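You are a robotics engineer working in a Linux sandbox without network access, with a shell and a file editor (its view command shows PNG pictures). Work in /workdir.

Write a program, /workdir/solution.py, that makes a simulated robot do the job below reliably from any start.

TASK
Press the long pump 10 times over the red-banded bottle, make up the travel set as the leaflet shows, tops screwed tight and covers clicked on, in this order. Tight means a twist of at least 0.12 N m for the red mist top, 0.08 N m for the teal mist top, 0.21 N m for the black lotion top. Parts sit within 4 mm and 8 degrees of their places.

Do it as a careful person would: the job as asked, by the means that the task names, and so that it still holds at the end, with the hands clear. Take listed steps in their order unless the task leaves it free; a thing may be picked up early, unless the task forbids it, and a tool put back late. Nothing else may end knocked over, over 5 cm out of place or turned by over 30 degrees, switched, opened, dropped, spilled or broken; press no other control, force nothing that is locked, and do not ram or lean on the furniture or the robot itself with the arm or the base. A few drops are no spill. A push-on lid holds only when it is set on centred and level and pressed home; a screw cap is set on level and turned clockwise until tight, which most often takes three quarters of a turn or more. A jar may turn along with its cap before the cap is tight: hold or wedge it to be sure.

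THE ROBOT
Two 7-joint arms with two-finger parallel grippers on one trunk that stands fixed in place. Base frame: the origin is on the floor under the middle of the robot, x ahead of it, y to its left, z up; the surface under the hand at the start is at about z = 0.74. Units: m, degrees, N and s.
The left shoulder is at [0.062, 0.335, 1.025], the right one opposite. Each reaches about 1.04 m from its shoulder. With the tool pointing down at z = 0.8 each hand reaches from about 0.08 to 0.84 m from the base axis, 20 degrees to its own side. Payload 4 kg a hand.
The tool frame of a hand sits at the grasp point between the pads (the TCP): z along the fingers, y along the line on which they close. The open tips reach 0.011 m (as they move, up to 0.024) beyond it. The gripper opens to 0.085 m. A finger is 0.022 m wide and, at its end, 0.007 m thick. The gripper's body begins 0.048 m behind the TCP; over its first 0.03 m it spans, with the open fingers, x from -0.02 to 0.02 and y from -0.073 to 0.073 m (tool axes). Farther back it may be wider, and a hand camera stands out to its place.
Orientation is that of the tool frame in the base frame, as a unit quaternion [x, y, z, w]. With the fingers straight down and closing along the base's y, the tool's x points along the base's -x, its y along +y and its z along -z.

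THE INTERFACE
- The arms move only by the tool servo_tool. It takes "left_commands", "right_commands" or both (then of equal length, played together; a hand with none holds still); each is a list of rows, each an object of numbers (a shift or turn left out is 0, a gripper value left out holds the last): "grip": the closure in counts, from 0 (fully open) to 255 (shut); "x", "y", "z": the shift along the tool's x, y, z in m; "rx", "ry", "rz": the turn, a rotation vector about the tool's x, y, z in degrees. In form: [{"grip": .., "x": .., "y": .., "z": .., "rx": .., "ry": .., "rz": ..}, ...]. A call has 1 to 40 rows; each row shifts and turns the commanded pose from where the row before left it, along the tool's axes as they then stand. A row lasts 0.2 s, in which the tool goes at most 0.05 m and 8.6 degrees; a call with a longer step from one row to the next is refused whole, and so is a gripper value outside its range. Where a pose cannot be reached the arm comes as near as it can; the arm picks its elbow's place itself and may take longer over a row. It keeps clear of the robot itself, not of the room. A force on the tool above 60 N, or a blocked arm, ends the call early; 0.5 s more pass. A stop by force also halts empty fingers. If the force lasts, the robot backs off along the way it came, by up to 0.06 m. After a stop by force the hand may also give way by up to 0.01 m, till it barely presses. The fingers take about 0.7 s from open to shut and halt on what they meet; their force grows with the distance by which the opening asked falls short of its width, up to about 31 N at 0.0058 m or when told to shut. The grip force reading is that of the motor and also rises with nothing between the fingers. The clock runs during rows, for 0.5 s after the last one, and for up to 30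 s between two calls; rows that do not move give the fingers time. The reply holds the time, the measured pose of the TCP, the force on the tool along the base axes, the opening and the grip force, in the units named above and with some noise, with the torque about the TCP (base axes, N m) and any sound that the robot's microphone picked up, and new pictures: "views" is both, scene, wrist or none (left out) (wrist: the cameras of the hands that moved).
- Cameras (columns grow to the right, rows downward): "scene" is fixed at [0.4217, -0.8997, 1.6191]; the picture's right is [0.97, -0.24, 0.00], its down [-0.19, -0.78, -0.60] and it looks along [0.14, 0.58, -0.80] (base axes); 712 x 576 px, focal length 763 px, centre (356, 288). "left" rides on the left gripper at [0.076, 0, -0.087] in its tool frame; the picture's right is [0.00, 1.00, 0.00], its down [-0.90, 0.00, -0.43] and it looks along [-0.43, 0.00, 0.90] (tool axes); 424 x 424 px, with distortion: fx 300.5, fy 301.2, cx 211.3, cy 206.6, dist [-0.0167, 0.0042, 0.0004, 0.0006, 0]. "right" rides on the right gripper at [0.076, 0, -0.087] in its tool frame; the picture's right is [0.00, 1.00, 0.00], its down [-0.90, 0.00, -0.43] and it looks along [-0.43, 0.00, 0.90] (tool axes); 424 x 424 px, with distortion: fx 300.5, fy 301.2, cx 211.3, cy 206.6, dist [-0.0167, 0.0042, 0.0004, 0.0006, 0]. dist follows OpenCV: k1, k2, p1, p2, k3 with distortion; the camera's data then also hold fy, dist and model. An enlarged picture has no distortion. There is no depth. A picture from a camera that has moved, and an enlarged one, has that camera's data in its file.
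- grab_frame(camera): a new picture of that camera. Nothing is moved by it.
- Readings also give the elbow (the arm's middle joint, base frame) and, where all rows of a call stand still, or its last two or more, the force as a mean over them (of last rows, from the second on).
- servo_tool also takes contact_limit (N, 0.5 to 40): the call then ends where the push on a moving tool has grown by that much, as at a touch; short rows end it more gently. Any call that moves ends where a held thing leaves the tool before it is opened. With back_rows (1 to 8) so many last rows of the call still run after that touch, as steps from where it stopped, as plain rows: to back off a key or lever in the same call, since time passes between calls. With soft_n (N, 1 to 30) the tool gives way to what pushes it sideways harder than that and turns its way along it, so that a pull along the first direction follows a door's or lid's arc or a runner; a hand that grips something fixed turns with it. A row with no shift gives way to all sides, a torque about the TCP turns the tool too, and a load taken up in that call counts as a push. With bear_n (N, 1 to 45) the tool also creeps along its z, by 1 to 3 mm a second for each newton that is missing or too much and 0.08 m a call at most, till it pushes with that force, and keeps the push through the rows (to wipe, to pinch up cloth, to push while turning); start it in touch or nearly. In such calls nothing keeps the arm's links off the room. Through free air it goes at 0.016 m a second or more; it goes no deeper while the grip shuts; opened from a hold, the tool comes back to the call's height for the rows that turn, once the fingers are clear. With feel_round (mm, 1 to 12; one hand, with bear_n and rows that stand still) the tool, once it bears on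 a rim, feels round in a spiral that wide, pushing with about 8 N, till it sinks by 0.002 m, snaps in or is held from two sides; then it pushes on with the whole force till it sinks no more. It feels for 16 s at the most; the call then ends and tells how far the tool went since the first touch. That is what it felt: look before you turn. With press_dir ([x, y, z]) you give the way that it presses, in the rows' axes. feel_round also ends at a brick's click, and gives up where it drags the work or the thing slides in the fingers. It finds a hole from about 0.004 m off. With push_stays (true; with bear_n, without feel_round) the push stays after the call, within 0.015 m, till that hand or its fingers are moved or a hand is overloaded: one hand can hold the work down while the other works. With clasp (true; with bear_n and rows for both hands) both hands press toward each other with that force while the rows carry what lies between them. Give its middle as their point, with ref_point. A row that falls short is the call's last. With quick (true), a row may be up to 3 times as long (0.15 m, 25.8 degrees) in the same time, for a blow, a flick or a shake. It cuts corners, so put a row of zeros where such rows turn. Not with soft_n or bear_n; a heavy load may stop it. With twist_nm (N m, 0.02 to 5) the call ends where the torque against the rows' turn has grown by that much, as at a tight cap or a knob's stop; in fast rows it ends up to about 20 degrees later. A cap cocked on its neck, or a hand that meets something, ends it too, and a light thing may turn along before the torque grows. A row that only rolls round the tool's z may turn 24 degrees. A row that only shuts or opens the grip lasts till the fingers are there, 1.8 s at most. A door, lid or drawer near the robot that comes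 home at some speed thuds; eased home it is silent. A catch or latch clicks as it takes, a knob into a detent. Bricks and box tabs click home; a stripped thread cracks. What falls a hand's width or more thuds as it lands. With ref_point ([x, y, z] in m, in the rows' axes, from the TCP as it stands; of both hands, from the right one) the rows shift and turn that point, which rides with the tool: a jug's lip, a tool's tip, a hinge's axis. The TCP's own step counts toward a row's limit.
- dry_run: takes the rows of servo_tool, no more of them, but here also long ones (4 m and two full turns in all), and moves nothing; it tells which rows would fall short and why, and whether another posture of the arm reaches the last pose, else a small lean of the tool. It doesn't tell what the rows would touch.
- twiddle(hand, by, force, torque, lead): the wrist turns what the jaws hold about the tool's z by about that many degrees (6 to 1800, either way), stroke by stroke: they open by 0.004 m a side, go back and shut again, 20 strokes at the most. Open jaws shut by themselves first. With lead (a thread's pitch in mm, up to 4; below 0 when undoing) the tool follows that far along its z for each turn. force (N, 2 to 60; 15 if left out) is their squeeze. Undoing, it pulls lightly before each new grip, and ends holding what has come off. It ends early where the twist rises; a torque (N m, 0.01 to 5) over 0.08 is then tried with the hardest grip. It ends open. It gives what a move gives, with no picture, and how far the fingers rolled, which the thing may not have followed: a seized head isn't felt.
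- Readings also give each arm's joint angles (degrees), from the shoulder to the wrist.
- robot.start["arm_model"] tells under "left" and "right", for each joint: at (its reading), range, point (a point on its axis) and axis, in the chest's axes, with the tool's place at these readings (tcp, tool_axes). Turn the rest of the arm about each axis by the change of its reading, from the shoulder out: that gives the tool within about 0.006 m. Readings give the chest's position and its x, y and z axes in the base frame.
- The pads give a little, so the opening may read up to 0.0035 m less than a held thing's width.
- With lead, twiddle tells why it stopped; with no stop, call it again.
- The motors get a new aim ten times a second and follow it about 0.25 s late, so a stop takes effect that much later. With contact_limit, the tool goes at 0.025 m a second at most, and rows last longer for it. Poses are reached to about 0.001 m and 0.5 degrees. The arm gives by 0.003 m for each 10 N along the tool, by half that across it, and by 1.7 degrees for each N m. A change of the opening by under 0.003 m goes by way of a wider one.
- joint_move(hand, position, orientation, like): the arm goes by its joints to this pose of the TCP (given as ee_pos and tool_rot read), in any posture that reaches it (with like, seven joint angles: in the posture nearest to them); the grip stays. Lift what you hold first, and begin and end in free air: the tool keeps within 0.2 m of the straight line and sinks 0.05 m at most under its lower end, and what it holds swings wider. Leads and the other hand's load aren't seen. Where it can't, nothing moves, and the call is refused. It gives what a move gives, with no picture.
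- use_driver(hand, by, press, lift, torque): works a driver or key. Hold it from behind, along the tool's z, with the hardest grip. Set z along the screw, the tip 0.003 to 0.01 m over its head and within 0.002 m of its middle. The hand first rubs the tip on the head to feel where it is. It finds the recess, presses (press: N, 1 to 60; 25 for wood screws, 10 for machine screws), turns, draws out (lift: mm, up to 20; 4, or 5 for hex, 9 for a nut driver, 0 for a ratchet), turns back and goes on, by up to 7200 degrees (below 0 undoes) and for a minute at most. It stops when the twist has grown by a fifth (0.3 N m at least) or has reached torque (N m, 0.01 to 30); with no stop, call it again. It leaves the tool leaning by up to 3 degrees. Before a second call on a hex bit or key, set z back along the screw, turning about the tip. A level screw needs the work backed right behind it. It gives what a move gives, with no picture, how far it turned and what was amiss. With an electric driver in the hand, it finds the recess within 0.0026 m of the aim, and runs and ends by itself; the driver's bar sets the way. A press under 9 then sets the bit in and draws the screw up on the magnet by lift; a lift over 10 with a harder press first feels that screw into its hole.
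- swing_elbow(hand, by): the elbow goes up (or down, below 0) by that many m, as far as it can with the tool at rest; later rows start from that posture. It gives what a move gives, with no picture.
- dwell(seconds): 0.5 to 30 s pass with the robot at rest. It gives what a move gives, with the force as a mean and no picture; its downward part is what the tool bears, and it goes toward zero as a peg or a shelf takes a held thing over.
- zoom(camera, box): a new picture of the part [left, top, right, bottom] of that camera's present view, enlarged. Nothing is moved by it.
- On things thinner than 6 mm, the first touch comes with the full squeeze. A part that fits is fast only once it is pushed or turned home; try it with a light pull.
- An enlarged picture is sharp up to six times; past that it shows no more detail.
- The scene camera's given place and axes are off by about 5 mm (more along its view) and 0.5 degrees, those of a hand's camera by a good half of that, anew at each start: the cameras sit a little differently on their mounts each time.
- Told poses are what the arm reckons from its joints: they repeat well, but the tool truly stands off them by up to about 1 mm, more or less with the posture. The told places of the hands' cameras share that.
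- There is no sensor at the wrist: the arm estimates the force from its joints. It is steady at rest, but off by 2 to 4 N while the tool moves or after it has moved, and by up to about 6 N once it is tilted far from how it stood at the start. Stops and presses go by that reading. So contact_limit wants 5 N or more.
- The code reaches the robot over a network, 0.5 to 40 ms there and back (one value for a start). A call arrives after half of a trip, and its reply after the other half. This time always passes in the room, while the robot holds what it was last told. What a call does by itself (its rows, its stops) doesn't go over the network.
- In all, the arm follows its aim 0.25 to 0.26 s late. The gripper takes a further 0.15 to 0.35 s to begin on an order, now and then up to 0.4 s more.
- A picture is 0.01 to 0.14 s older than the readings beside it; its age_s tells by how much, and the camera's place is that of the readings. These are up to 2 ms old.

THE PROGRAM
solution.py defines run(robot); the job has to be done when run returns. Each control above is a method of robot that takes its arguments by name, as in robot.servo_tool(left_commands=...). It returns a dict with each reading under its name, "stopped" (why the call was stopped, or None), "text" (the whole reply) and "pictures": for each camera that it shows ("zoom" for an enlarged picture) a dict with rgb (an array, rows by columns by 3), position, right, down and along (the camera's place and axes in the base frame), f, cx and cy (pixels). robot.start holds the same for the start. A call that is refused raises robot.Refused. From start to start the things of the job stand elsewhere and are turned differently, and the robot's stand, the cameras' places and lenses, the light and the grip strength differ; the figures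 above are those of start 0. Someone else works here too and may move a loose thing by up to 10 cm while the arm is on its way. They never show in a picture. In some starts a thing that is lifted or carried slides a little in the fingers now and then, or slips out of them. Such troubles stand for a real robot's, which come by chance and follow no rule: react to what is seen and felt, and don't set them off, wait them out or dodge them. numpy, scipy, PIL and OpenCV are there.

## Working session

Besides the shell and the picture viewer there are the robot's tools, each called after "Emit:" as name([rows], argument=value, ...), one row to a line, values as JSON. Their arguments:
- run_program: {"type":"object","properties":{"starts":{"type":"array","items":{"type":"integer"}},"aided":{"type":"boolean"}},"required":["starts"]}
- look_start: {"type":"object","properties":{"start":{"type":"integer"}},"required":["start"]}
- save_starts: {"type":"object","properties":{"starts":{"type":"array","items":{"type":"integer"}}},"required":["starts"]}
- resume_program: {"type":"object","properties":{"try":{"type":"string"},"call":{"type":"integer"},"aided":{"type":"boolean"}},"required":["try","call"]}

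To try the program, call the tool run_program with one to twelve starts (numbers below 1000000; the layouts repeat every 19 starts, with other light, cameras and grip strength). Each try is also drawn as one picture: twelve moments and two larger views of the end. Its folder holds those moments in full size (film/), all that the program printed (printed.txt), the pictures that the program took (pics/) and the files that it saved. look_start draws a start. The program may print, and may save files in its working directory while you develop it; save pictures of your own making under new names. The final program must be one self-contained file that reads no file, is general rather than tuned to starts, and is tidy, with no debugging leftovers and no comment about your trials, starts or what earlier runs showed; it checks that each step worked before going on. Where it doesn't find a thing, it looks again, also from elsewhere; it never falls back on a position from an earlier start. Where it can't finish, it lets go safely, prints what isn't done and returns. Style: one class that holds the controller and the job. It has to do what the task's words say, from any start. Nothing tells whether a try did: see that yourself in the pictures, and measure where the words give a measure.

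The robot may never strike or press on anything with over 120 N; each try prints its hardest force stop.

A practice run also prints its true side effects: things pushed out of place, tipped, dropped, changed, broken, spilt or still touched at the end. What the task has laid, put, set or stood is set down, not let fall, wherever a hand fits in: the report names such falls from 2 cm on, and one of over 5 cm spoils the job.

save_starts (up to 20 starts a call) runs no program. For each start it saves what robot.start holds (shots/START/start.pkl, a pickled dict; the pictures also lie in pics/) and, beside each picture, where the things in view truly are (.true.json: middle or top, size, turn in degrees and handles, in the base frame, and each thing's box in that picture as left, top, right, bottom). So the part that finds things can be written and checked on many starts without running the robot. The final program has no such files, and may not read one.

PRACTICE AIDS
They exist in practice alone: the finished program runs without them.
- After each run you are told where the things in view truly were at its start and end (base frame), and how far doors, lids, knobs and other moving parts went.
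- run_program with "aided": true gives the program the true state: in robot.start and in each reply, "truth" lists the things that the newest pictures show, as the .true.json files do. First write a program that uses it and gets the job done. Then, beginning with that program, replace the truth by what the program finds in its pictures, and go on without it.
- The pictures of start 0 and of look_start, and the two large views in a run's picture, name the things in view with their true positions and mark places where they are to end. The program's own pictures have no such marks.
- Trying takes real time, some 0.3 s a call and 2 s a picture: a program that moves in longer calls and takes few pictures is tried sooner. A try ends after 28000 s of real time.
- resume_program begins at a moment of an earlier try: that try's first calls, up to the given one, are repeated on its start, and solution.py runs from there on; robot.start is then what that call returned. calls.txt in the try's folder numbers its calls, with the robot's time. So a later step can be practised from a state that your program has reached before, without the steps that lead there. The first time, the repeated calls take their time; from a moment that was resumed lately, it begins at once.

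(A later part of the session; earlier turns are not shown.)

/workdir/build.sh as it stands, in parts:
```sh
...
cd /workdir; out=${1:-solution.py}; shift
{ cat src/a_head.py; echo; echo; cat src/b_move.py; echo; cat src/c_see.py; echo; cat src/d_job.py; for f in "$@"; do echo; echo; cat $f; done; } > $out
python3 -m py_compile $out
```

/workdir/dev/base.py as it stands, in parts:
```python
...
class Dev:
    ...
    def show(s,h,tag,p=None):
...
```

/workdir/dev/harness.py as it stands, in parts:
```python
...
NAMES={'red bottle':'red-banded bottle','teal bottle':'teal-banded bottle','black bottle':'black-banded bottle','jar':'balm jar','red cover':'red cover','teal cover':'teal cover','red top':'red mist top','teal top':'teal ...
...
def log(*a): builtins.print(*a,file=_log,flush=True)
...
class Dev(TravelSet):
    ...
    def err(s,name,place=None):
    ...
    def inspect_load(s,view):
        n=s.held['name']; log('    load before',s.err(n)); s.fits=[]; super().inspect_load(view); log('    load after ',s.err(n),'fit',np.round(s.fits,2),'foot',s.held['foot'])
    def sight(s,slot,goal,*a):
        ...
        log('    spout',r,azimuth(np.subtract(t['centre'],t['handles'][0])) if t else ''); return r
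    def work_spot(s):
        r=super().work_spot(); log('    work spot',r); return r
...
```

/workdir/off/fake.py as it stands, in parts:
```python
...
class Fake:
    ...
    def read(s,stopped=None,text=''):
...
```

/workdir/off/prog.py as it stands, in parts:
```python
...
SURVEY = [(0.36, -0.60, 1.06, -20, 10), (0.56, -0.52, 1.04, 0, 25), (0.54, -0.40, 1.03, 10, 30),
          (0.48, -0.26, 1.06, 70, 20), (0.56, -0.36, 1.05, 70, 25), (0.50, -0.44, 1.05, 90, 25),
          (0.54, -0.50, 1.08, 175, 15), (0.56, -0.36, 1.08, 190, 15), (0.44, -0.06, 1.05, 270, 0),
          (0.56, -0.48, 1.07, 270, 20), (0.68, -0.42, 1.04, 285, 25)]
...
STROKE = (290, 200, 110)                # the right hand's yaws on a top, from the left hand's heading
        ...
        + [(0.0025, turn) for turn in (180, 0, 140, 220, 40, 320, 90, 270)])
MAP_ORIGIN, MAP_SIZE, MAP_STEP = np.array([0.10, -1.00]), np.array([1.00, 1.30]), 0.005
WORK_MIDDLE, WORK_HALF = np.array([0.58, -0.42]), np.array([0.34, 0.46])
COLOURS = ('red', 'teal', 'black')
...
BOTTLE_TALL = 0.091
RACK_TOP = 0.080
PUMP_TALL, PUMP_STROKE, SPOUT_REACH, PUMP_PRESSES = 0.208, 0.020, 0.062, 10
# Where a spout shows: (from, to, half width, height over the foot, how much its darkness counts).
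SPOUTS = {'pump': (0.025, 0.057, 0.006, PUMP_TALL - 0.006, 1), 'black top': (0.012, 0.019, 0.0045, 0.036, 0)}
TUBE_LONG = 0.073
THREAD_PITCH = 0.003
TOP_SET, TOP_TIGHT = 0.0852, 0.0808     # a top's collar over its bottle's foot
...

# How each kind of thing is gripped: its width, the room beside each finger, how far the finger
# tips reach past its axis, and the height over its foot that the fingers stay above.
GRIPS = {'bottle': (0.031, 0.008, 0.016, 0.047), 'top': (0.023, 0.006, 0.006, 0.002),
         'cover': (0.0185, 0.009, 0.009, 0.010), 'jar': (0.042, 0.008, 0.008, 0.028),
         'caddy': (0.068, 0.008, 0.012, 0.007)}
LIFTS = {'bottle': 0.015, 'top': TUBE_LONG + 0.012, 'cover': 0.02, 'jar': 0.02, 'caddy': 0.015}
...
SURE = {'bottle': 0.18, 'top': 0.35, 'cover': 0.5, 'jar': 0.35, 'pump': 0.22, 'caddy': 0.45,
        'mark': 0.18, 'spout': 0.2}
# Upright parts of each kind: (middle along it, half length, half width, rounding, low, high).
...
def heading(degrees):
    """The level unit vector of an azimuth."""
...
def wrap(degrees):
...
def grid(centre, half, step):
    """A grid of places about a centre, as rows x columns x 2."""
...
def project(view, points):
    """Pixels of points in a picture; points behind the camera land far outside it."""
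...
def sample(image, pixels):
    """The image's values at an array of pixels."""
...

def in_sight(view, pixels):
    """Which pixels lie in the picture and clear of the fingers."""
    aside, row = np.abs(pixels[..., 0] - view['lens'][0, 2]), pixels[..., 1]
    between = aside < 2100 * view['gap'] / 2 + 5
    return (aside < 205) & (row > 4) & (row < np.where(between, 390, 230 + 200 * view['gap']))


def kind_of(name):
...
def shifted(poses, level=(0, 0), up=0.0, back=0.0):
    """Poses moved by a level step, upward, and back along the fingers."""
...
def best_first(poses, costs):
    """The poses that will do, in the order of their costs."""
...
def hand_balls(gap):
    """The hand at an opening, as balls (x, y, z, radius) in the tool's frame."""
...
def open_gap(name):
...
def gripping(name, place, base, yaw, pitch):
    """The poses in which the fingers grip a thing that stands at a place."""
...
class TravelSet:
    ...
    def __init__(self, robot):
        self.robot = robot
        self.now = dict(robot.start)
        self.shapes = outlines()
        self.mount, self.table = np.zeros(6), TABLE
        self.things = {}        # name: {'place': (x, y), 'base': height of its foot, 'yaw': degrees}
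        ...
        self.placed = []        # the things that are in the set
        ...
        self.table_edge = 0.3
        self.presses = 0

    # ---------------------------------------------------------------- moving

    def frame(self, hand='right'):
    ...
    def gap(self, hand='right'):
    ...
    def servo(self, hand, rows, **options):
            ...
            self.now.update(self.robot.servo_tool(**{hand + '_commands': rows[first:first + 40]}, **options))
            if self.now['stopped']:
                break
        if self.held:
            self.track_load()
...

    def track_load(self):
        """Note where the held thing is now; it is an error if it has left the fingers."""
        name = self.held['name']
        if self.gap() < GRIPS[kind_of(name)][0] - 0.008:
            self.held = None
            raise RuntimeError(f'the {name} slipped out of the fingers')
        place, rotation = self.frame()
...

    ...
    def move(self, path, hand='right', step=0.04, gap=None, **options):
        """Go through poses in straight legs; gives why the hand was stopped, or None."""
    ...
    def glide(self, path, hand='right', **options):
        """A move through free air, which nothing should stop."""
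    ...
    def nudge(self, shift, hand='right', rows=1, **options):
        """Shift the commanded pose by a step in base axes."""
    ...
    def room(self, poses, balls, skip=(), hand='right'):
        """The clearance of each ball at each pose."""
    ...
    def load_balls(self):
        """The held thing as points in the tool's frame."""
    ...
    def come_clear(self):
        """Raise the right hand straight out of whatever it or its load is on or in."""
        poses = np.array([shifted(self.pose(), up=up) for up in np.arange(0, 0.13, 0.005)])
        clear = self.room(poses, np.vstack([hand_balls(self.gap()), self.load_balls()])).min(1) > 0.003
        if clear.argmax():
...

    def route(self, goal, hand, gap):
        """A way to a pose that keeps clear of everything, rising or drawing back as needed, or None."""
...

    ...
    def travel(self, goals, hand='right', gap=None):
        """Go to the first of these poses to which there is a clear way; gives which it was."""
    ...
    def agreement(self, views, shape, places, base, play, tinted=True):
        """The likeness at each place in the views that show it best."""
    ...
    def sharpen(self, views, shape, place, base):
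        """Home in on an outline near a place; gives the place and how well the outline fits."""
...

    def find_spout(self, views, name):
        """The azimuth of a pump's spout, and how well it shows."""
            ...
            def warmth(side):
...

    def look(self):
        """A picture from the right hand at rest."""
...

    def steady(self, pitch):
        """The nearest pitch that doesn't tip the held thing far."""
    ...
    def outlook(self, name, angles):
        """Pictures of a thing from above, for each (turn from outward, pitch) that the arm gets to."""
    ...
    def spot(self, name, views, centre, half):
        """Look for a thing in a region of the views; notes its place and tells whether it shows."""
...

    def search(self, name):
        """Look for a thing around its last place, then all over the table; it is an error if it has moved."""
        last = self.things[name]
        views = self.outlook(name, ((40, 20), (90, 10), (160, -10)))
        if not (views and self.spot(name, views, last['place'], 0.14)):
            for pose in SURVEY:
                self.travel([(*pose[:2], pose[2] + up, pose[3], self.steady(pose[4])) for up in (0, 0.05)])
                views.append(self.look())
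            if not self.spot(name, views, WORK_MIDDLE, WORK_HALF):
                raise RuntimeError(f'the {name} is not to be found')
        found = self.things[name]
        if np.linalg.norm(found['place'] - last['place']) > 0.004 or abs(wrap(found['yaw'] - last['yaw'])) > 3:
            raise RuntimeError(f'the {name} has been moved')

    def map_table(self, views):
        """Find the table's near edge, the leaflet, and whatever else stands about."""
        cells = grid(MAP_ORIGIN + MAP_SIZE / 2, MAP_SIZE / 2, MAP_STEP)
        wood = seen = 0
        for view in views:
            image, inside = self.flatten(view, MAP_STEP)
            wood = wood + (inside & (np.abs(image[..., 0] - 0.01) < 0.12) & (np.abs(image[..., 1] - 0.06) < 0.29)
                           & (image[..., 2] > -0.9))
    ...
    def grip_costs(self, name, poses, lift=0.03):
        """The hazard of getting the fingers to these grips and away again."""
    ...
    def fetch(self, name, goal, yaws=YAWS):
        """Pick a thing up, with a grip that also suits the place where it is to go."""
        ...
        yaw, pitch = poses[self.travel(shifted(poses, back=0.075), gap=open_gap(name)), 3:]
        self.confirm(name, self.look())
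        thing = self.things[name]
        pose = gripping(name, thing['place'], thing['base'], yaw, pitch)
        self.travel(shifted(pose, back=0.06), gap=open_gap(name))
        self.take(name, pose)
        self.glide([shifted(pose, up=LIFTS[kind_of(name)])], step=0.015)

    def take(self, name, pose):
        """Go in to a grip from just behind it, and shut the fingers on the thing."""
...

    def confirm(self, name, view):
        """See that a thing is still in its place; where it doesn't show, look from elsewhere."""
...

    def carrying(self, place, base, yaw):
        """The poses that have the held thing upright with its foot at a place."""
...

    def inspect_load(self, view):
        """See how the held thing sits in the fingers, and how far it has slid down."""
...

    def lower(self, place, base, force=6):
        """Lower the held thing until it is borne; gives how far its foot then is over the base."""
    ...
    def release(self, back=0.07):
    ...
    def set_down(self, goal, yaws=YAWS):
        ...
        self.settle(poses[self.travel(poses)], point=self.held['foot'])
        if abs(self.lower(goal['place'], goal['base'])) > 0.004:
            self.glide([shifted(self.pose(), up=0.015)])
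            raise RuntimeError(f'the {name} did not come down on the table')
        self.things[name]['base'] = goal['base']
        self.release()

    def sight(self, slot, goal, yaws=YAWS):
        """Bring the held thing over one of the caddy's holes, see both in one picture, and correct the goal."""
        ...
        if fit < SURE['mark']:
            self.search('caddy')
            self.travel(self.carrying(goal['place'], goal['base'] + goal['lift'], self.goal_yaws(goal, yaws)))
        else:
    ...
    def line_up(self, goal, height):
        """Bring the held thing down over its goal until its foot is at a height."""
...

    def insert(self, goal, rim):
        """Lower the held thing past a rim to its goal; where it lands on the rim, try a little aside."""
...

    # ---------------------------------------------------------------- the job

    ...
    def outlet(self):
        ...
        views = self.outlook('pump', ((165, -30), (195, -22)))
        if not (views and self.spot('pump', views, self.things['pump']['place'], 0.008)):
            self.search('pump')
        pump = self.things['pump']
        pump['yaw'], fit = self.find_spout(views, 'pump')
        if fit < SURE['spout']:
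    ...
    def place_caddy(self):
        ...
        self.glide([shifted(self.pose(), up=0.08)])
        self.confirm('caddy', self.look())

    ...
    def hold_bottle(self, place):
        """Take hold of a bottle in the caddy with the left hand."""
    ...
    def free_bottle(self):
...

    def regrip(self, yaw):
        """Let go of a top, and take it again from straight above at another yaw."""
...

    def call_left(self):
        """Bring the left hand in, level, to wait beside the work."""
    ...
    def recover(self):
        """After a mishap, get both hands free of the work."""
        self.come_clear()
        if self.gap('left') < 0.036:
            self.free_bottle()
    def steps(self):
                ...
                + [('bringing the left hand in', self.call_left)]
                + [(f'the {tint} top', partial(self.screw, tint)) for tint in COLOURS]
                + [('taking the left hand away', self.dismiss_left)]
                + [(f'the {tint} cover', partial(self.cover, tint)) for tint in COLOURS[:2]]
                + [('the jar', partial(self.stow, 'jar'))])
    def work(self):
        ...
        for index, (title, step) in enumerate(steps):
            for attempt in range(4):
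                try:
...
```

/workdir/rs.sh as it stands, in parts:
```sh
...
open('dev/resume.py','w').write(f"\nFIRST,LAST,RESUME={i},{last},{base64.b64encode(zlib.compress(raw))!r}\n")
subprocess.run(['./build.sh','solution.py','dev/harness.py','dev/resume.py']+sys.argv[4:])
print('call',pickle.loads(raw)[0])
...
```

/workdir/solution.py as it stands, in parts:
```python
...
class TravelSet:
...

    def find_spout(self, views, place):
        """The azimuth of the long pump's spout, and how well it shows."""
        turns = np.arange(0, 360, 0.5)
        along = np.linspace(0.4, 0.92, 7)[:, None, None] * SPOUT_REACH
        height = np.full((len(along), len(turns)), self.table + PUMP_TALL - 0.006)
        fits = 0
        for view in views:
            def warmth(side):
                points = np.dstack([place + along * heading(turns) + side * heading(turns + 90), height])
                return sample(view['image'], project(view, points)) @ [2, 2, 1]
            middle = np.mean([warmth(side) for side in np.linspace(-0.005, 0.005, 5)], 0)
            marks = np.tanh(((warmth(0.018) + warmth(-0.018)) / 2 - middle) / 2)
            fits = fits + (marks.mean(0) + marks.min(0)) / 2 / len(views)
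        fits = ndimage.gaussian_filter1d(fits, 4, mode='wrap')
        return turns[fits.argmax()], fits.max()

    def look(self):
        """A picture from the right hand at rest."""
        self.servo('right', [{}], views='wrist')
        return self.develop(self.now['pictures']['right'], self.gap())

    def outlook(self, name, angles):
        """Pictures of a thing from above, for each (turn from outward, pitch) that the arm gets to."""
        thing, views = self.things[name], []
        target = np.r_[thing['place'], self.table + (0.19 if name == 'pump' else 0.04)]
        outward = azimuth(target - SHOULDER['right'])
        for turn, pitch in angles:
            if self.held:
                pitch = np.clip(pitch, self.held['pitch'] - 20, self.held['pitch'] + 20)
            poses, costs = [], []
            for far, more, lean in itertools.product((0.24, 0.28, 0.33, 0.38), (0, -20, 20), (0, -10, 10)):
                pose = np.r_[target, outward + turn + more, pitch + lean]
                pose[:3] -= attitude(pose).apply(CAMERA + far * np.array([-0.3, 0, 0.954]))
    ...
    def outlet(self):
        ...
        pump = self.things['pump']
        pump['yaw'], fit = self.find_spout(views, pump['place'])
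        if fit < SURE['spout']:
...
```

```bash
cd /workdir && python3 - <<'E'
def sub(f,a,b,cnt=1):
    s=open(f).read(); assert s.count(a)>=1,(f,a); open(f,'w').write(s.replace(a,b,cnt))
def between(f,a,b,new):
    s=open(f).read(); i=s.index(a); j=s.index(b,i); open(f,'w').write(s[:i]+new+s[j:])
B,C,D,A='src/b_move.py','src/c_see.py','src/d_job.py','src/a_head.py'
between(A,"HOPS =","MAP_ORIGIN, MAP_SIZE","")
between(A,"# Where a spout shows","TUBE_LONG = 0.073","")
between(A,"THREAD_PITCH = 0.003","# How each kind of thing is gripped","""THREAD_PITCH, THREAD_TURN = 0.003, 540
TOP_SET, TOP_TIGHT = 0.0847, 0.0798     # a top's collar over its bottle's foot
COVER_SEAT = 0.0133                     # a cover's rim over the foot of its top's collar

""")
between(C,"    def find_spout(self","    def look(self",'''    def find_spout(self, views, place):
        """The azimuth of the long pump's spout, and how well it shows."""
        turns = np.arange(0, 360, 0.5)
        along = np.linspace(0.4, 0.92, 7)[:, None, None] * SPOUT_REACH
        fits = 0
        for view in views:
            def band(side):
                places = place + along * heading(turns) + side * heading(turns + 90)
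                return warmth(view, places, self.table + PUMP_TALL - 0.006)
            middle = np.mean([band(side) for side in np.linspace(-0.005, 0.005, 5)], 0)
            marks = np.tanh(((band(0.018) + band(-0.018)) / 2 - middle) / 2)
            fits = fits + (marks.mean(0) + marks.min(0)) / 2 / len(views)
        fits = ndimage.gaussian_filter1d(fits, 4, mode='wrap')
        return turns[fits.argmax()], fits.max()

    def find_lotion_spout(self, view):
        """The azimuth of the lotion top's spout, from its edges, and how well they show."""
        top = self.things['black top']
        turns = top['yaw'] + np.arange(-50, 50, 0.5)[:, None, None]
        shifts = np.linspace(-0.0015, 0.0015, 13)[:, None]

        def rim(out):
            along = np.r_[np.tile(np.linspace(0.010, 0.019, 7), 2), np.full(7, 0.021 + out)]
            side = np.r_[np.repeat([-0.0057 - out, 0.0057 + out], 7), np.linspace(-0.004, 0.004, 7)] + shifts
            places = top['place'] + along[:, None] * heading(turns) + side[..., None] * heading(turns + 90)
            return warmth(view, places, top['base'] + 0.036)

        fits = np.tanh((rim(0.0007) - rim(-0.0007)) / 2).mean(2) - 0.02 * (shifts[:, 0] / 0.001) ** 2
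        fits = ndimage.gaussian_filter1d(fits.max(1), 2)
        return turns.ravel()[fits.argmax()], fits.max()

''')
sub(A,"def in_sight(","""def warmth(view, places, height):
    \"\"\"How light and wood-coloured a picture is at places on a level plane.\"\"\"
    points = np.concatenate([places, np.full_like(places[..., :1], height)], -1)
    return sample(view['image'], project(view, points)) @ [2, 2, 1]


def in_sight(""")
sub(A,"'mark': 0.18, 'spout': 0.2}","'mark': 0.18, 'spout': 0.2, 'lotion spout': 0.14}")
sub(D,"self.find_spout(views, 'pump')","self.find_spout(views, pump['place'])")
between(C,"    def search(self","    def map_table(self",'''    def search(self, name):
        """Look for a thing from several sides: around its last place, then all over the table."""
        views = self.outlook(name, ((40, 20), (90, 10), (160, -10)))
        if views and self.spot(name, views, self.things[name]['place'], 0.14):
            return
        for pose in SURVEY:
            self.travel([(*pose[:2], pose[2] + up, pose[3], self.steady(pose[4])) for up in (0, 0.05)])
            views.append(self.look())
        if not self.spot(name, views, WORK_MIDDLE, WORK_HALF):
            raise RuntimeError(f'the {name} is not to be found')

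    def confirm(self, name, views, within=0.008):
        """Make sure of a thing's place, from elsewhere if the views don't show it; it is an error if it has moved."""
        last = self.things[name]
        if not (views and self.spot(name, views, last['place'], 0.008)):
            self.search(name)
        found = self.things[name]
        if np.linalg.norm(found['place'] - last['place']) > within or abs(wrap(found['yaw'] - last['yaw'])) > 4:
            raise RuntimeError(f'the {name} has been moved')

''')
between(D,"    def confirm(self","    def carrying(self","")
sub(D,"        self.confirm(name, self.look())\n        thing =","        self.confirm(name, [self.look()])\n        thing =")
sub(D,"self.confirm(name, self.look())","self.confirm(name, [self.look()])")
sub(D,"self.confirm('caddy', self.look())","self.confirm('caddy', [self.look()])")
sub(D,"            self.search('caddy')\n","            self.confirm('caddy', [], 0.002)\n")
sub(D,"""        if not (views and self.spot('pump', views, self.things['pump']['place'], 0.008)):
            self.search('pump')
""","""        self.confirm('pump', views)
""")
sub(D,"""        self.take(name, pose)
        self.glide([shifted(pose, up=LIFTS""","""        self.take(name, pose)
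        if name != 'caddy':
            self.held['seen'] = self.load_offset(self.look())
        self.glide([shifted(pose, up=LIFTS""")
between(D,"    def inspect_load(self","    def lower(self",'''    def load_offset(self, view):
        """How far from its reckoned place the held thing's outline shows, in the tool's frame."""
        name = self.held['name']
        thing = self.things[name]
        place, fit = self.sharpen([view], self.shapes[name], thing['place'], thing['base'])
        return self.frame()[1].inv().apply(np.r_[place - thing['place'], 0]) * (fit > SURE['mark'])

    def inspect_load(self, view):
        """See how far the held thing has slid down in the fingers since they shut on it."""
        name, rotation = self.held['name'], self.frame()[1]
        thing, slides = self.things[name], np.arange(-0.002, 0.026, 0.0005)
        places = grid(thing['place'] + rotation.apply(self.held['seen'])[:2], 0.0003, 0.0003)
        fits = np.array([[self.agreement([view], self.shapes[name], places, thing['base'] - slide, play, tinted).max()
                          for play, tinted in ((0.0015, True), (0.0005, False))] for slide in slides])
        best = fits.sum(1).argmax()
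        if fits[best, 0] > SURE['mark'] and slides[best] > 0.0017:
            self.held['foot'] = self.held['foot'] + rotation.inv().apply([0, 0, -slides[best]])
            self.track_load()

''')
sub(D,"        if abs(self.lower(goal['place'], goal['base'])) > 0.004:","        if not -0.004 < self.lower(goal['place'], goal['base']) < 0.022:")
between(D,"    def insert(self","    # ---------------------------------------------------------------- the job",'''    def feel_in(self, place, twist):
        """Press the held thing lightly on a rim and twist it to and fro, in a spiral, until it drops in."""
        name, yaw = self.held['name'], self.pose()[3]
        rim = self.things[name]['base']
        radii = np.sqrt(np.arange(1, 101)) * 0.00033
        spiral = place + radii[:, None] * heading(360 * radii / 0.0007)
        self.nudge([0, 0, -0.0025])
        for places in np.split(spiral, 10):
            self.move(list(self.carrying(places.T, rim, yaw - twist * (1 - np.abs(np.linspace(-0.8, 1, 10))))))
            if self.things[name]['base'] < rim - 0.0015:
                return

    def insert(self, goal, rim, twist=5):
        """Lower the held thing past a rim to its goal, feeling for the way in where it catches."""
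        name, base = self.held['name'], goal['base']
        self.line_up(goal, rim + 0.005)
        if self.lower(goal['place'], base) > (rim - base) / 2:
            self.feel_in(goal['place'], twist)
            if self.lower(self.things[name]['place'], base, 8) > (rim - base) / 2:
                raise RuntimeError(f'the {name} did not go in')

''')
between(D,"    def regrip(self","    def call_left(self",'''    def regrip(self, name):
        """Take a top that is on its bottle from straight above, with room to turn it clockwise."""
        if self.held:
            self.release(back=0.045)
        top, yaw = self.things[name], self.way + STROKE[0]
        if name == 'black top':
            yaw += 5 - (yaw + 5 - top['yaw']) % 180
        pose = gripping(name, top['place'], top['base'], yaw, 0)
        self.travel(shifted(pose, up=0.045), gap=open_gap(name))
        self.take(name, pose)

    def turn(self, degrees, lead=0.0, **options):
        """Turn the held top clockwise about its bottle's axis; gives how far it went."""
        name, yaw = self.held['name'], self.pose()[3]
        bottle = self.things[name.split()[0] + ' bottle']
        turns = np.linspace(0, degrees, int(abs(degrees) / 7.5) + 2)[1:]
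        self.move(list(self.carrying(bottle['place'], self.things[name]['base'] - lead * turns / 360, yaw - turns)),
                  **options)
        return yaw - self.pose()[3]

    def wind(self, degrees, lead=0.0, **options):
        """Turn the held top clockwise, stroke by stroke, unless that is stopped; gives how far it went."""
        name, last, turned = self.held['name'], self.way + STROKE[-1], 0
        while turned < degrees - 2:
            if self.pose()[3] < last + 3:
                self.regrip(name)
            turned += self.turn(min(degrees - turned, self.pose()[3] - last), lead, **options)
            if self.now['stopped']:
                break
        return turned

    def set_on(self, tint):
        """Set a top on its bottle, which the left hand holds."""
        name, bottle = tint + ' top', self.things[tint + ' bottle']
        goal = {'place': bottle['place'], 'base': bottle['base'] + TOP_SET, 'lift': TUBE_LONG + 0.022}
        yaws = np.array([self.way + STROKE[0]], float)
        self.fetch(name, goal, yaws)
        self.sight(tint, goal, yaws)
        self.hold_bottle(goal['place'])
        self.sight(tint, goal, yaws)
        self.insert(goal, bottle['base'] + BOTTLE_TALL, twist=38)
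        place, rotation = self.frame()
        self.held['foot'] = rotation.inv().apply(np.r_[goal['place'], goal['base']] - place)
        self.placed.append(name)
        self.turned = 0
        self.nudge([0, 0, -0.0015])

    def tighten(self, tint):
        """Screw a top to the end of its thread, where both hands feel the twist and the fingers slip."""
        name, bottle = tint + ' top', self.things[tint + ' bottle']
        if self.gap('left') > 0.036:
            self.hold_bottle(bottle['place'])
        if not self.held:
            self.regrip(name)
        strain = 0
        while strain < (0.6 if self.turned > THREAD_TURN + 8 else 1.5):
            if self.turned > THREAD_TURN + 400:
                raise RuntimeError(f'the {name} does not get tight')
            if not strain:
                self.turned += self.wind(THREAD_TURN - 12 - self.turned, THREAD_PITCH, twist_nm=0.5)
            self.turned += self.wind(12)
            strain = max(strain + self.now['right_ft_torque'][2] - self.now['left_ft_torque'][2] - 0.55, 0)
        self.free_bottle()
        if name == 'black top':
            self.held['turn'] += np.clip(self.turned - THREAD_TURN, 0, 20)
            astray = (self.pose()[3] + self.held['turn'] - self.things['caddy']['yaw']) % 360
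            if astray > 340 + self.pose()[3] - self.way - STROKE[0]:
                self.turn(astray - 360)
            else:
                self.wind(astray)
        self.release()
        self.things[name].update(place=bottle['place'], base=bottle['base'] + TOP_TIGHT)

    def aim_spout(self):
        """See that the lotion top's spout points at the jar's hole, and turn it with its bottle if not."""
        name = 'black top'
        self.search('caddy')
        for _ in range(4):
            top = self.things[name]
            poses = gripping(name, top['place'], top['base'], top['yaw'] + 180 * np.arange(-3, 4), 0)
            poses = best_first(poses, self.grip_costs(name, poses) + np.abs(poses[:, 3] - self.pose()[3]) / 600)
            pose = poses[self.travel(shifted(poses, up=0.07), gap=open_gap(name))]
            yaw, fit = self.find_lotion_spout(self.look())
            if fit < SURE['lotion spout']:
                raise RuntimeError('the spout of the lotion top does not show')
            pose[3] += yaw - top['yaw']
            top['yaw'], astray = yaw, wrap(yaw - self.things['caddy']['yaw'])
            if abs(astray) < 2.5:
                return
            self.glide([shifted(pose, up=0.045)])
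            self.take(name, pose)
            self.turn(astray)
            self.release()
            self.things[name].update(place=top['place'], base=top['base'])
        raise RuntimeError('the spout of the lotion top does not stay in line')

    def cover(self, tint):
        """Press a cover on to its top until it snaps home."""
        name, top = tint + ' cover', self.things[tint + ' top']
        goal = {'place': top['place'], 'base': top['base'] + COVER_SEAT, 'lift': 0.075}
        self.fetch(name, goal)
        self.sight(tint, goal)
        self.line_up(goal, top['base'] + 0.045)
        self.heard = ''
        left = self.lower(goal['place'], goal['base'])
        if 'snap' not in self.heard and 0.003 < left < 0.014:
            self.feel_in(goal['place'], 38)
            left = self.lower(self.things[name]['place'], goal['base'], 10)
        if 'snap' in self.heard or left < 0.014:
            self.nudge([0, 0, -0.004])
            if 'snap' not in self.heard:
                self.nudge([0, 0, -0.007], rows=3)
        if 'snap' not in self.heard and self.things[name]['base'] > goal['base'] + 0.002:
            raise RuntimeError(f'the {name} did not snap on')
        self.placed.append(name)
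        self.things[name].update(place=goal['place'], base=goal['base'])
        self.release()

''')
sub(D,"""        self.things[name]['base'] = goal['base']
        self.release()
        self.placed.append(name)""","""        self.things[name].update(place=goal['place'], base=goal['base'])
        self.placed.append(name)
        self.release()""")
sub(D,"""        self.come_clear()
        if self.gap('left')""","""        if self.held and self.held['name'] in self.placed:
            self.release()
        self.come_clear()
        if self.gap('left')""")
sub(D,"""                + [(f'the {tint} top', partial(self.screw, tint)) for tint in COLOURS]
                + [('taking the left hand away', self.dismiss_left)]
""","""                + [(f'{title} the {tint} top', partial(step, tint)) for tint in COLOURS
                   for title, step in (('setting on', self.set_on), ('tightening', self.tighten))]
                + [('taking the left hand away', self.dismiss_left), ('turning the lotion spout', self.aim_spout)]
""")
sub(D,"for attempt in range(4):","for attempt in range(6):")
sub(B,"        self.presses = 0\n","        self.presses = 0\n        self.turned = 0         # how far the top in hand has been screwed on\n        self.heard = ''         # the sounds since this was last cleared\n")
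sub(B,"            if self.now['stopped']:\n                break\n","            self.heard += self.now['text'].partition('heard:')[2].partition('\\n')[0]\n            if self.now['stopped']:\n                break\n")
sub(B,"""        if self.gap() < GRIPS[kind_of(name)][0] - 0.008:
            self.held = None
""","""        if self.gap() < 0.45 * GRIPS[kind_of(name)][0]:
            self.held = None
            self.things[name]['base'] = self.table + RACK_TOP * (kind_of(name) == 'top')
""")
between(B,"        poses = np.array([shifted(self.pose(), up=up)","    def route(self","""        balls = np.vstack([hand_balls(self.gap()), self.load_balls()])
        for _ in range(3):
            poses = np.array([shifted(self.pose(), up=up) for up in np.arange(0, 0.13, 0.005)])
            first = (self.room(poses, balls).min(1) > 0.003).argmax()
            if first:
                self.move([poses[first]], step=0.01)

""")
H='dev/harness.py'
sub(H,"""log('    load after ',s.err(n),'fit',np.round(s.fits,2),'foot',s.held['foot'])""","""log('    load',s.err(n),'slid %.1f'%(1000*np.linalg.norm(s.held['foot']-f0)),'seen',(s.held['seen']*1000).round(1))""")
sub(H,"log('    load before',s.err(n)); s.fits=[];","f0=s.held['foot']; s.fits=[0];")
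sub(H,"    def work_spot(s):","""    def find_lotion_spout(s,view):
        r=super().find_lotion_spout(view); T=s.robot.T; log('    lotion',wrap(r[0]),'%.2f'%r[1],'true',T.get(NAMES['black top'],{}).get('yaw'),'caddy',T.get(NAMES['caddy'],{}).get('yaw'),wrap(s.things['caddy']['yaw'])); return r
    def lower(s,place,base,*a):
        r=super().lower(place,base,*a); log('    lower left %.4f'%r,s.err(s.held['name'])); return r
    def feel_in(s,*a):
        n=s.robot.n; super().feel_in(*a); log('    felt in',s.robot.n-n-1)
    def wind(s,*a,**k):
        r=super().wind(*a,**k); T=s.robot.T; n=s.held['name']
        if r: log('    wound %.0f total %.0f twist %.2f'%(r,s.turned+r,s.now['right_ft_torque'][2]-s.now['left_ft_torque'][2]),T.get(NAMES[n],{}).get('yaw'),T.get(NAMES[n.split()[0]+' bottle'],{}).get('yaw'),T.get(NAMES[n],{}).get('foot_top_z'))
        return r
    def work_spot(s):""")
E
./rs.sh 015_start16 7 99 && python3 -c "import ast;ast.parse(open('/workdir/solution.py').read())" && python3 -m pyflakes off/prog.py 2>&1 | head; cat off/dbg.py | head -30
```

```text
call 199
python3.13: No module named pyflakes
from fake import *
def why(s,poses,balls,skip=(),hand='right'):
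    poses=np.atleast_2d(poses); r=s.room(poses,balls,skip,hand); i,b=np.unravel_index(r.argmin(),r.shape)
    P=poses[i,:3]+attitude(poses[i]).apply(balls[b,:3]); allof=list(s.things)+['left','right']
    d={n:s.distances(P[None],[m for m in allof if m!=n],hand)[0] for n in allof+['clutter/table']}
    n=min(d,key=lambda k:d[k]+(k!='clutter/table')*1e-9)
    return 'room %.1f pose %d %s ball %s vs %s strain %.2f'%(r.min()*1000,i,poses[i].round(3),balls[b].round(3),n,s.strain(poses,hand).max())
g0=Off.glide
def glide(s,path,hand='right',**k):
    balls=hand_balls(s.gap(hand))
    if 'gap' in k:
        if s.held and hand=='right': balls=np.vstack([balls,s.load_balls()])
        P=densify([s.pose(hand),*path],0.005,2)
        if s.room(P,balls,hand=hand).min()<0.005: print('    tight:',s.title,len(P),why(s,P,balls,hand=hand))
    TravelSet.glide(s,path,hand,**k)
Off.glide=glide
def route(s,goal,hand,gap):
    r=TravelSet.route(s,goal,hand,gap)
    if r is None:
        balls=hand_balls(max(s.gap(hand),gap or 0))
        if s.held and hand=='right': balls=np.vstack([balls,s.load_balls()])
        print('    no route:',s.title,'FROM',why(s,s.pose(hand),balls,hand=hand),'\n        TO',why(s,goal,balls,hand=hand))
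    return r
Off.route=route
if __name__=='__main__':
    for s in sys.argv[1:]:
        state,T,pose,q=pickle.load(open(glob.glob(f'/workdir/runs/*_start{s}/after.pkl')[-1],'rb')); print(s); trial(state,pose)
```

```bash
cd /workdir && ls && wc -l src/*.py && cat build.sh rs.sh lg.sh && cat src/a_head.py
```

```text
__pycache__
build.sh
camu.py
dev
last.sh
lg.sh
mk.sh
mont.py
off
pics
rs.sh
runs
shots
solution.py
src
start0
tt.py
v
  254 src/a_head.py
  226 src/b_move.py
  326 src/c_see.py
  482 src/d_job.py
 1288 total
#!/bin/bash
# build.sh [out] [extra files...]
cd /workdir; out=${1:-solution.py}; shift
{ cat src/a_head.py; echo; echo; cat src/b_move.py; echo; cat src/c_see.py; echo; cat src/d_job.py; for f in "$@"; do echo; echo; cat $f; done; } > $out
python3 -m py_compile $out
#!/bin/bash
# rs.sh rundir step last [extra]: build a dev solution that resumes at a saved step; prints the call number
python3 - "$@" <<'P'
import sys,pickle,zlib,base64,subprocess
d,i,last=sys.argv[1],int(sys.argv[2]),int(sys.argv[3])
raw=open(f'runs/{d}/state{i:02d}.pkl','rb').read()
open('dev/resume.py','w').write(f"\nFIRST,LAST,RESUME={i},{last},{base64.b64encode(zlib.compress(raw))!r}\n")
subprocess.run(['./build.sh','solution.py','dev/harness.py','dev/resume.py']+sys.argv[4:])
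print('call',pickle.loads(raw)[0])
P
#!/bin/bash
# lg.sh dir from to [all]
awk "/== $2 /{f=1} /== $3 /{f=0} f" runs/$1/log.txt | sed 's/views=wrist/V/; s/ \+/ /g; s/stopped in row \([0-9]*\) ([a-z]* hand): /STOP\1 /; s/the force on the tool changed by as muc.*h as you allowed//; s/the force on the tool changed by as .*//; s/ j \[[^]]*\]//; s/np.float64//g; s/ -> /→/' | if [ -z "$4" ]; then grep -v -E '^ #[0-9]+ [0-9.]+ [lr][0-9]+ (V )?\[[^S]*$' ; else cat; fi | cut -c1-${W:-170}
"""Fill the red-banded bottle and make up the travel set.

The right hand does the work and its camera does all the looking.  The left hand holds each
bottle while its top is screwed on.  A pose is (x, y, z, yaw, pitch): at yaw 0 and pitch 0 the
fingers point down with the camera on the robot's side; pitch leans them away from the camera.
"""
import itertools
from functools import partial

import cv2
import numpy as np
from scipy import ndimage
from scipy.optimize import least_squares
from scipy.spatial.distance import cdist
from scipy.spatial.transform import Rotation

TABLE = 0.74
SHOULDER = {'left': np.array([0.062, 0.335, 1.025]), 'right': np.array([0.062, -0.335, 1.025])}
CAMERA, CAMERA_AXIS = np.array([0.076, 0, -0.087]), np.array([-0.429, 0, 0.903])    # in the tool's frame
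SURVEY = [(0.36, -0.60, 1.06, -20, 10), (0.56, -0.52, 1.04, 0, 25), (0.54, -0.40, 1.03, 10, 30),
          (0.48, -0.26, 1.06, 70, 20), (0.56, -0.36, 1.05, 70, 25), (0.50, -0.44, 1.05, 90, 25),
          (0.54, -0.50, 1.08, 175, 15), (0.56, -0.36, 1.08, 190, 15), (0.44, -0.06, 1.05, 270, 0),
          (0.56, -0.48, 1.07, 270, 20), (0.68, -0.42, 1.04, 285, 25)]
LEFT_PARK = (0.40, 0.40, 1.15)
LEFT_WAIT = np.array([0.43, 0.02, 0.99, 90, -80])
LEFT_POSTURE = [20, 48, 22, 124, 84, -95, -11]
YAWS = np.arange(-40.0, 390, 10)
PITCHES = (0, 10, -10, 20, -20, 30, -30, 40, -40, 50)
STROKE = (290, 200, 110)                # the right hand's yaws on a top, from the left hand's heading
MAP_ORIGIN, MAP_SIZE, MAP_STEP = np.array([0.10, -1.00]), np.array([1.00, 1.30]), 0.005
WORK_MIDDLE, WORK_HALF = np.array([0.58, -0.42]), np.array([0.34, 0.46])

COLOURS = ('red', 'teal', 'black')
THINGS = ['pump', 'red bottle', 'teal bottle', 'black bottle', 'jar', 'red cover', 'teal cover',
          'red top', 'teal top', 'black top', 'caddy']
HOLES = {'red': -0.075, 'teal': -0.027, 'black': 0.021, 'jar': 0.073}   # along the caddy
CADDY_FLOOR, CADDY_TOP = 0.006, 0.030
BOTTLE_TALL = 0.091
RACK_TOP = 0.080
PUMP_TALL, PUMP_STROKE, SPOUT_REACH, PUMP_PRESSES = 0.208, 0.020, 0.062, 10
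TUBE_LONG = 0.073
THREAD_PITCH, THREAD_TURN = 0.003, 540
TOP_SET, TOP_TIGHT = 0.0847, 0.0798     # a top's collar over its bottle's foot
COVER_SEAT = 0.0133                     # a cover's rim over the foot of its top's collar

# How each kind of thing is gripped: its width, the room beside each finger, how far the finger
# tips reach past its axis, and the height over its foot that the fingers stay above.
GRIPS = {'bottle': (0.031, 0.008, 0.016, 0.047), 'top': (0.023, 0.006, 0.006, 0.002),
         'cover': (0.0185, 0.009, 0.009, 0.010), 'jar': (0.042, 0.008, 0.008, 0.028),
         'caddy': (0.068, 0.008, 0.012, 0.007)}
LIFTS = {'bottle': 0.015, 'top': TUBE_LONG + 0.012, 'cover': 0.02, 'jar': 0.02, 'caddy': 0.015}
# The least likeness at which a kind of thing counts as seen.
SURE = {'bottle': 0.18, 'top': 0.35, 'cover': 0.5, 'jar': 0.35, 'pump': 0.22, 'caddy': 0.45,
        'mark': 0.18, 'spout': 0.2, 'lotion spout': 0.14}
# Upright parts of each kind: (middle along it, half length, half width, rounding, low, high).
PARTS = {'bottle': [(0, 0, 0, 0.0157, 0, 0.076), (0, 0, 0, 0.0105, 0.076, BOTTLE_TALL)],
         'top': [(0, 0, 0, 0.0115, 0, 0.015), (0, 0, 0, 0.008, 0.015, 0.039), (0, 0, 0, 0.002, -TUBE_LONG, 0)],
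         'spout': [(0.012, 0.009, 0, 0.006, 0.027, 0.036)],
         'cover': [(0, 0, 0, 0.0095, 0, 0.028)], 'jar': [(0, 0, 0, 0.021, 0, 0.043)],
         'caddy': [(0, 0.1075, 0.034, 0, 0, CADDY_TOP)], 'rack': [(0, 0.035, 0.075, 0, 0, RACK_TOP - 0.002)],
         'pump': [(0, 0, 0, 0.037, 0, 0.140), (0, 0, 0, 0.017, 0.140, 0.170), (0, 0, 0, 0.013, 0.170, PUMP_TALL),
                  (0.032, 0.030, 0, 0.008, 0.190, PUMP_TALL)],
         'leaflet': [(0.1 + 0.5 * low, 0.1, 0.22, 0, low, low + 0.02) for low in np.arange(0, 0.27, 0.02)]}

# Colours are (red over green, green over blue, brightness) as logarithms, less those of the table.
# A tint gives the weights by which it stands out at an edge, then its lower and upper bounds.
TINTS = {'red': [(3, 0, 0), (0.35, -9, -9), (9, 0.4, 9)],
         'teal': [(-3, 0, 0), (-9, -0.65, -9), (-0.42, 0.05, 9)],
         'black': [(0, 0, -1.7), (-0.3, -9, -9), (0.2, 9, -0.6)],
         'grey': [(-4, -4, 0), (-0.4, -0.65, -9), (-0.06, -0.15, 9)],
         'light': [(0, 0, 4), (-9, -9, -9), (9, 9, 9)],
         'shade': [(0, 0, -2.5), (-9, -9, -9), (9, 9, 9)]}


def arc(tint, radius, height, first, last, count, inward=(-1, 0), alone=True):
    """Outline points on a level ring; angles count from the side that faces the camera.

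    inward is the step in (radius, height) onto the tinted side; alone says that the tint
    does not go on beyond the edge.
    """
    return [[radius, height, angle, *inward, alone, *np.ravel(TINTS[tint])]
            for angle in np.linspace(first, last, count)]


def flanks(tint, radius, low, high, count):
    """Outline points on the two sides of an upright cylinder."""
    return [row for height in np.linspace(low, high, count)
            for row in arc(tint, radius, height, -90, 90, 2)]


def outlines():
    """The outline of each thing, with heights counted from the face that it stands on."""
    shapes = {
        'jar': arc('grey', 0.0205, 0.043, 95, 265, 14) + arc('grey', 0.021, 0.0405, -65, 65, 8, alone=False)
        + arc('grey', 0.021, 0.0, -50, 50, 4, (0, 1)),
        'pump': arc('black', 0.0162, 0.144, -80, 80, 10) + flanks('black', 0.0162, 0.146, 0.157, 3)
        + arc('black', 0.013, PUMP_TALL, 110, 250, 8),
        'hole': arc('shade', 0.0164, CADDY_TOP, -170, 170, 20, alone=False),
        'big hole': arc('shade', 0.0219, CADDY_TOP, -170, 170, 20, alone=False),
        'neck': arc('light', 0.0105, 0.0787, -90, 90, 14, alone=False)
        + arc('light', 0.0093, 0.0797, -90, 90, 14, (1, 0), alone=False),
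    }
    for tint in COLOURS:
        shapes[tint + ' bottle'] = (arc(tint, 0.0156, 0.0360, -60, 60, 10, (0, 1))
                                    + arc(tint, 0.0156, 0.0538, -60, 60, 10, (0, -1))
                                    + flanks(tint, 0.0156, 0.042, 0.048, 2) + shapes['neck'][::3])
        shapes[tint + ' top'] = arc(tint, 0.0111, 0.001, -80, 80, 10) + flanks(tint, 0.0111, 0.003, 0.012, 3)
    shapes['black top'] += arc('black', 0.0075, 0.035, 120, 240, 5)
    for tint in COLOURS[:2]:
        shapes[tint + ' top'] += arc(tint, 0.0059, 0.0388, 90, 270, 8)
        shapes[tint + ' cover'] = arc(tint, 0.0087, 0.028, -171, 171, 20)
    return {name: np.array(rows, float) for name, rows in shapes.items()}


def heading(degrees):
    """The level unit vector of an azimuth."""
    angle = np.radians(degrees)
    return np.stack([np.cos(angle), np.sin(angle)], -1)


def azimuth(vector):
    return np.degrees(np.arctan2(vector[..., 1], vector[..., 0]))


def wrap(degrees):
    return (degrees + 180) % 360 - 180


def grid(centre, half, step):
    """A grid of places about a centre, as rows x columns x 2."""
    half = np.broadcast_to(half, 2)
    axes = [c + step * np.arange(-round(h / step), round(h / step) + 1) for c, h in zip(centre, half)]
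    return np.dstack(np.meshgrid(*axes, indexing='ij'))


def project(view, points):
    """Pixels of points in a picture; points behind the camera land far outside it."""
    seen = (points - view['place']) @ (view['lens'] @ view['axes']).T
    return (seen[..., :2] / np.maximum(seen[..., 2:], 1e-4)).astype(np.float32)


def cast(view, pixels, height):
    """Where the rays through pixels meet a level plane."""
    rays = np.c_[pixels, np.ones(len(pixels))] @ np.linalg.inv(view['lens']).T @ view['axes']
    return view['place'] + rays * (height - view['place'][2]) / rays[:, 2:]


def sample(image, pixels):
    """The image's values at an array of pixels."""
    flat = np.clip(pixels.reshape(-1, 2), -1, 1000)
    padded = np.resize(flat, (-(-len(flat) // 1024), 1024, 2))
    values = cv2.remap(image, padded, None, cv2.INTER_LINEAR, borderMode=cv2.BORDER_REPLICATE)
    return values.reshape(-1, *image.shape[2:])[:len(flat)].reshape(pixels.shape[:-1] + image.shape[2:])


def warmth(view, places, height):
    """How light and wood-coloured a picture is at places on a level plane."""
    points = np.concatenate([places, np.full_like(places[..., :1], height)], -1)
    return sample(view['image'], project(view, points)) @ [2, 2, 1]


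def in_sight(view, pixels):
    """Which pixels lie in the picture and clear of the fingers."""
    aside, row = np.abs(pixels[..., 0] - view['lens'][0, 2]), pixels[..., 1]
    between = aside < 2100 * view['gap'] / 2 + 5
    return (aside < 205) & (row > 4) & (row < np.where(between, 390, 230 + 200 * view['gap']))


def kind_of(name):
    return name.split()[-1]


def attitude(poses):
    """The tool's rotation at one pose or many."""
    angles = np.asarray(poses, float)[..., 3:5] * [1, -1]
    return Rotation.from_euler('ZY', angles, degrees=True) * Rotation.from_quat([0, 1, 0, 0])


def shifted(poses, level=(0, 0), up=0.0, back=0.0):
    """Poses moved by a level step, upward, and back along the fingers."""
    poses = np.array(poses, float)
    poses[..., :3] += attitude(poses).apply([0, 0, -back]) + [0, 0, up]
    poses[..., :2] += level
    return poses


def densify(path, step, turn):
    """The poses along a path of straight legs, at most a step and a turn apart."""
    legs = [np.array(path[:1], float)]
    for start, end in zip(path, path[1:]):
        change = np.subtract(end, start)
        count = max(np.linalg.norm(change[:3]) / step, np.hypot(*change[3:]) / turn, 1)
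        legs.append(np.linspace(start, end, int(np.ceil(count)) + 1)[1:])
    return np.vstack(legs)


def best_first(poses, costs):
    """The poses that will do, in the order of their costs."""
    order = np.argsort(costs)
    return np.asarray(poses)[order[np.isfinite(costs[order])]]


def finger_tip(gap):
    """How far the finger tips reach beyond the TCP at an opening."""
    return np.sqrt(0.0575 ** 2 - (gap / 2 - 0.0057) ** 2) - 0.033


def hand_balls(gap):
    """The hand at an opening, as balls (x, y, z, radius) in the tool's frame."""
    half, tip = gap / 2, finger_tip(gap)
    swing = 0.68 - 9.4 * gap
    knuckle = np.array([0.0306 + 0.0317 * np.cos(swing), -0.083 + 0.0317 * np.sin(swing)])
    joint = np.array([half + 0.0255, tip - 0.0505])
    finger = [(0.0075, half + 0.0035, tip - 0.0035, 0.0035), (0.0075, half + 0.0035, tip - 0.013, 0.0035),
              (0.006, half + 0.006, tip - 0.026, 0.006), (0.006, half + 0.015, tip - 0.039, 0.007),
              (0.006, *joint, 0.007), (0.005, *(joint + knuckle) / 2, 0.008), (0.005, *knuckle, 0.008),
              (0.013, half / 2 + 0.011, tip / 2 - 0.06, 0.007)]
    balls = [(a * x, b * y, z, radius) for x, y, z, radius in finger for a in (-1, 1) for b in (-1, 1)]
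    balls += [(0, y, -0.068, 0.02) for y in (-0.02, 0, 0.02)]
    balls += [(0, 0, -0.105, 0.04), (0, 0, -0.14, 0.044), (0, 0, -0.19, 0.048), (0, 0, -0.25, 0.048),
              (0, 0, -0.31, 0.06), (0.076, 0, -0.098, 0.026), (0.055, 0, -0.125, 0.026),
              (0.068, -0.025, -0.165, 0.03), (0.068, 0.025, -0.165, 0.03), (-0.05, 0, -0.105, 0.022)]
    return np.array(balls)


def open_gap(name):
    width, spare = GRIPS[kind_of(name)][:2]
    return width + 2 * spare


def gripping(name, place, base, yaw, pitch):
    """The poses in which the fingers grip a thing that stands at a place."""
    width, _, past, floor = GRIPS[kind_of(name)]
    lean = np.radians(pitch)
    height = base + floor + 0.011 * np.abs(np.sin(lean)) + past * np.cos(lean)
    poses = np.stack(np.broadcast_arrays(place[..., 0], place[..., 1], height, yaw, pitch), -1)
    return shifted(poses, back=finger_tip(width) - past)


def parts_of(name):
    return PARTS[kind_of(name)] + (PARTS['spout'] if name == 'black top' else [])


def skin_of(name, yaw):
    """Points on a thing's surface, from the middle of its foot."""
    points = []
    for middle, long, wide, rounding, low, high in parts_of(name):
        for along, side in itertools.product(np.unique(np.linspace(-long, long, 9)), {-wide, wide}):
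            ring = ((middle + along) * heading(yaw) + side * heading(yaw + 90)
                    + np.unique(rounding * heading(np.arange(0, 360, 60)), axis=0))
            points += [(*place, height) for place in ring for height in np.linspace(low, high, 3)]
    return np.array(points)
```

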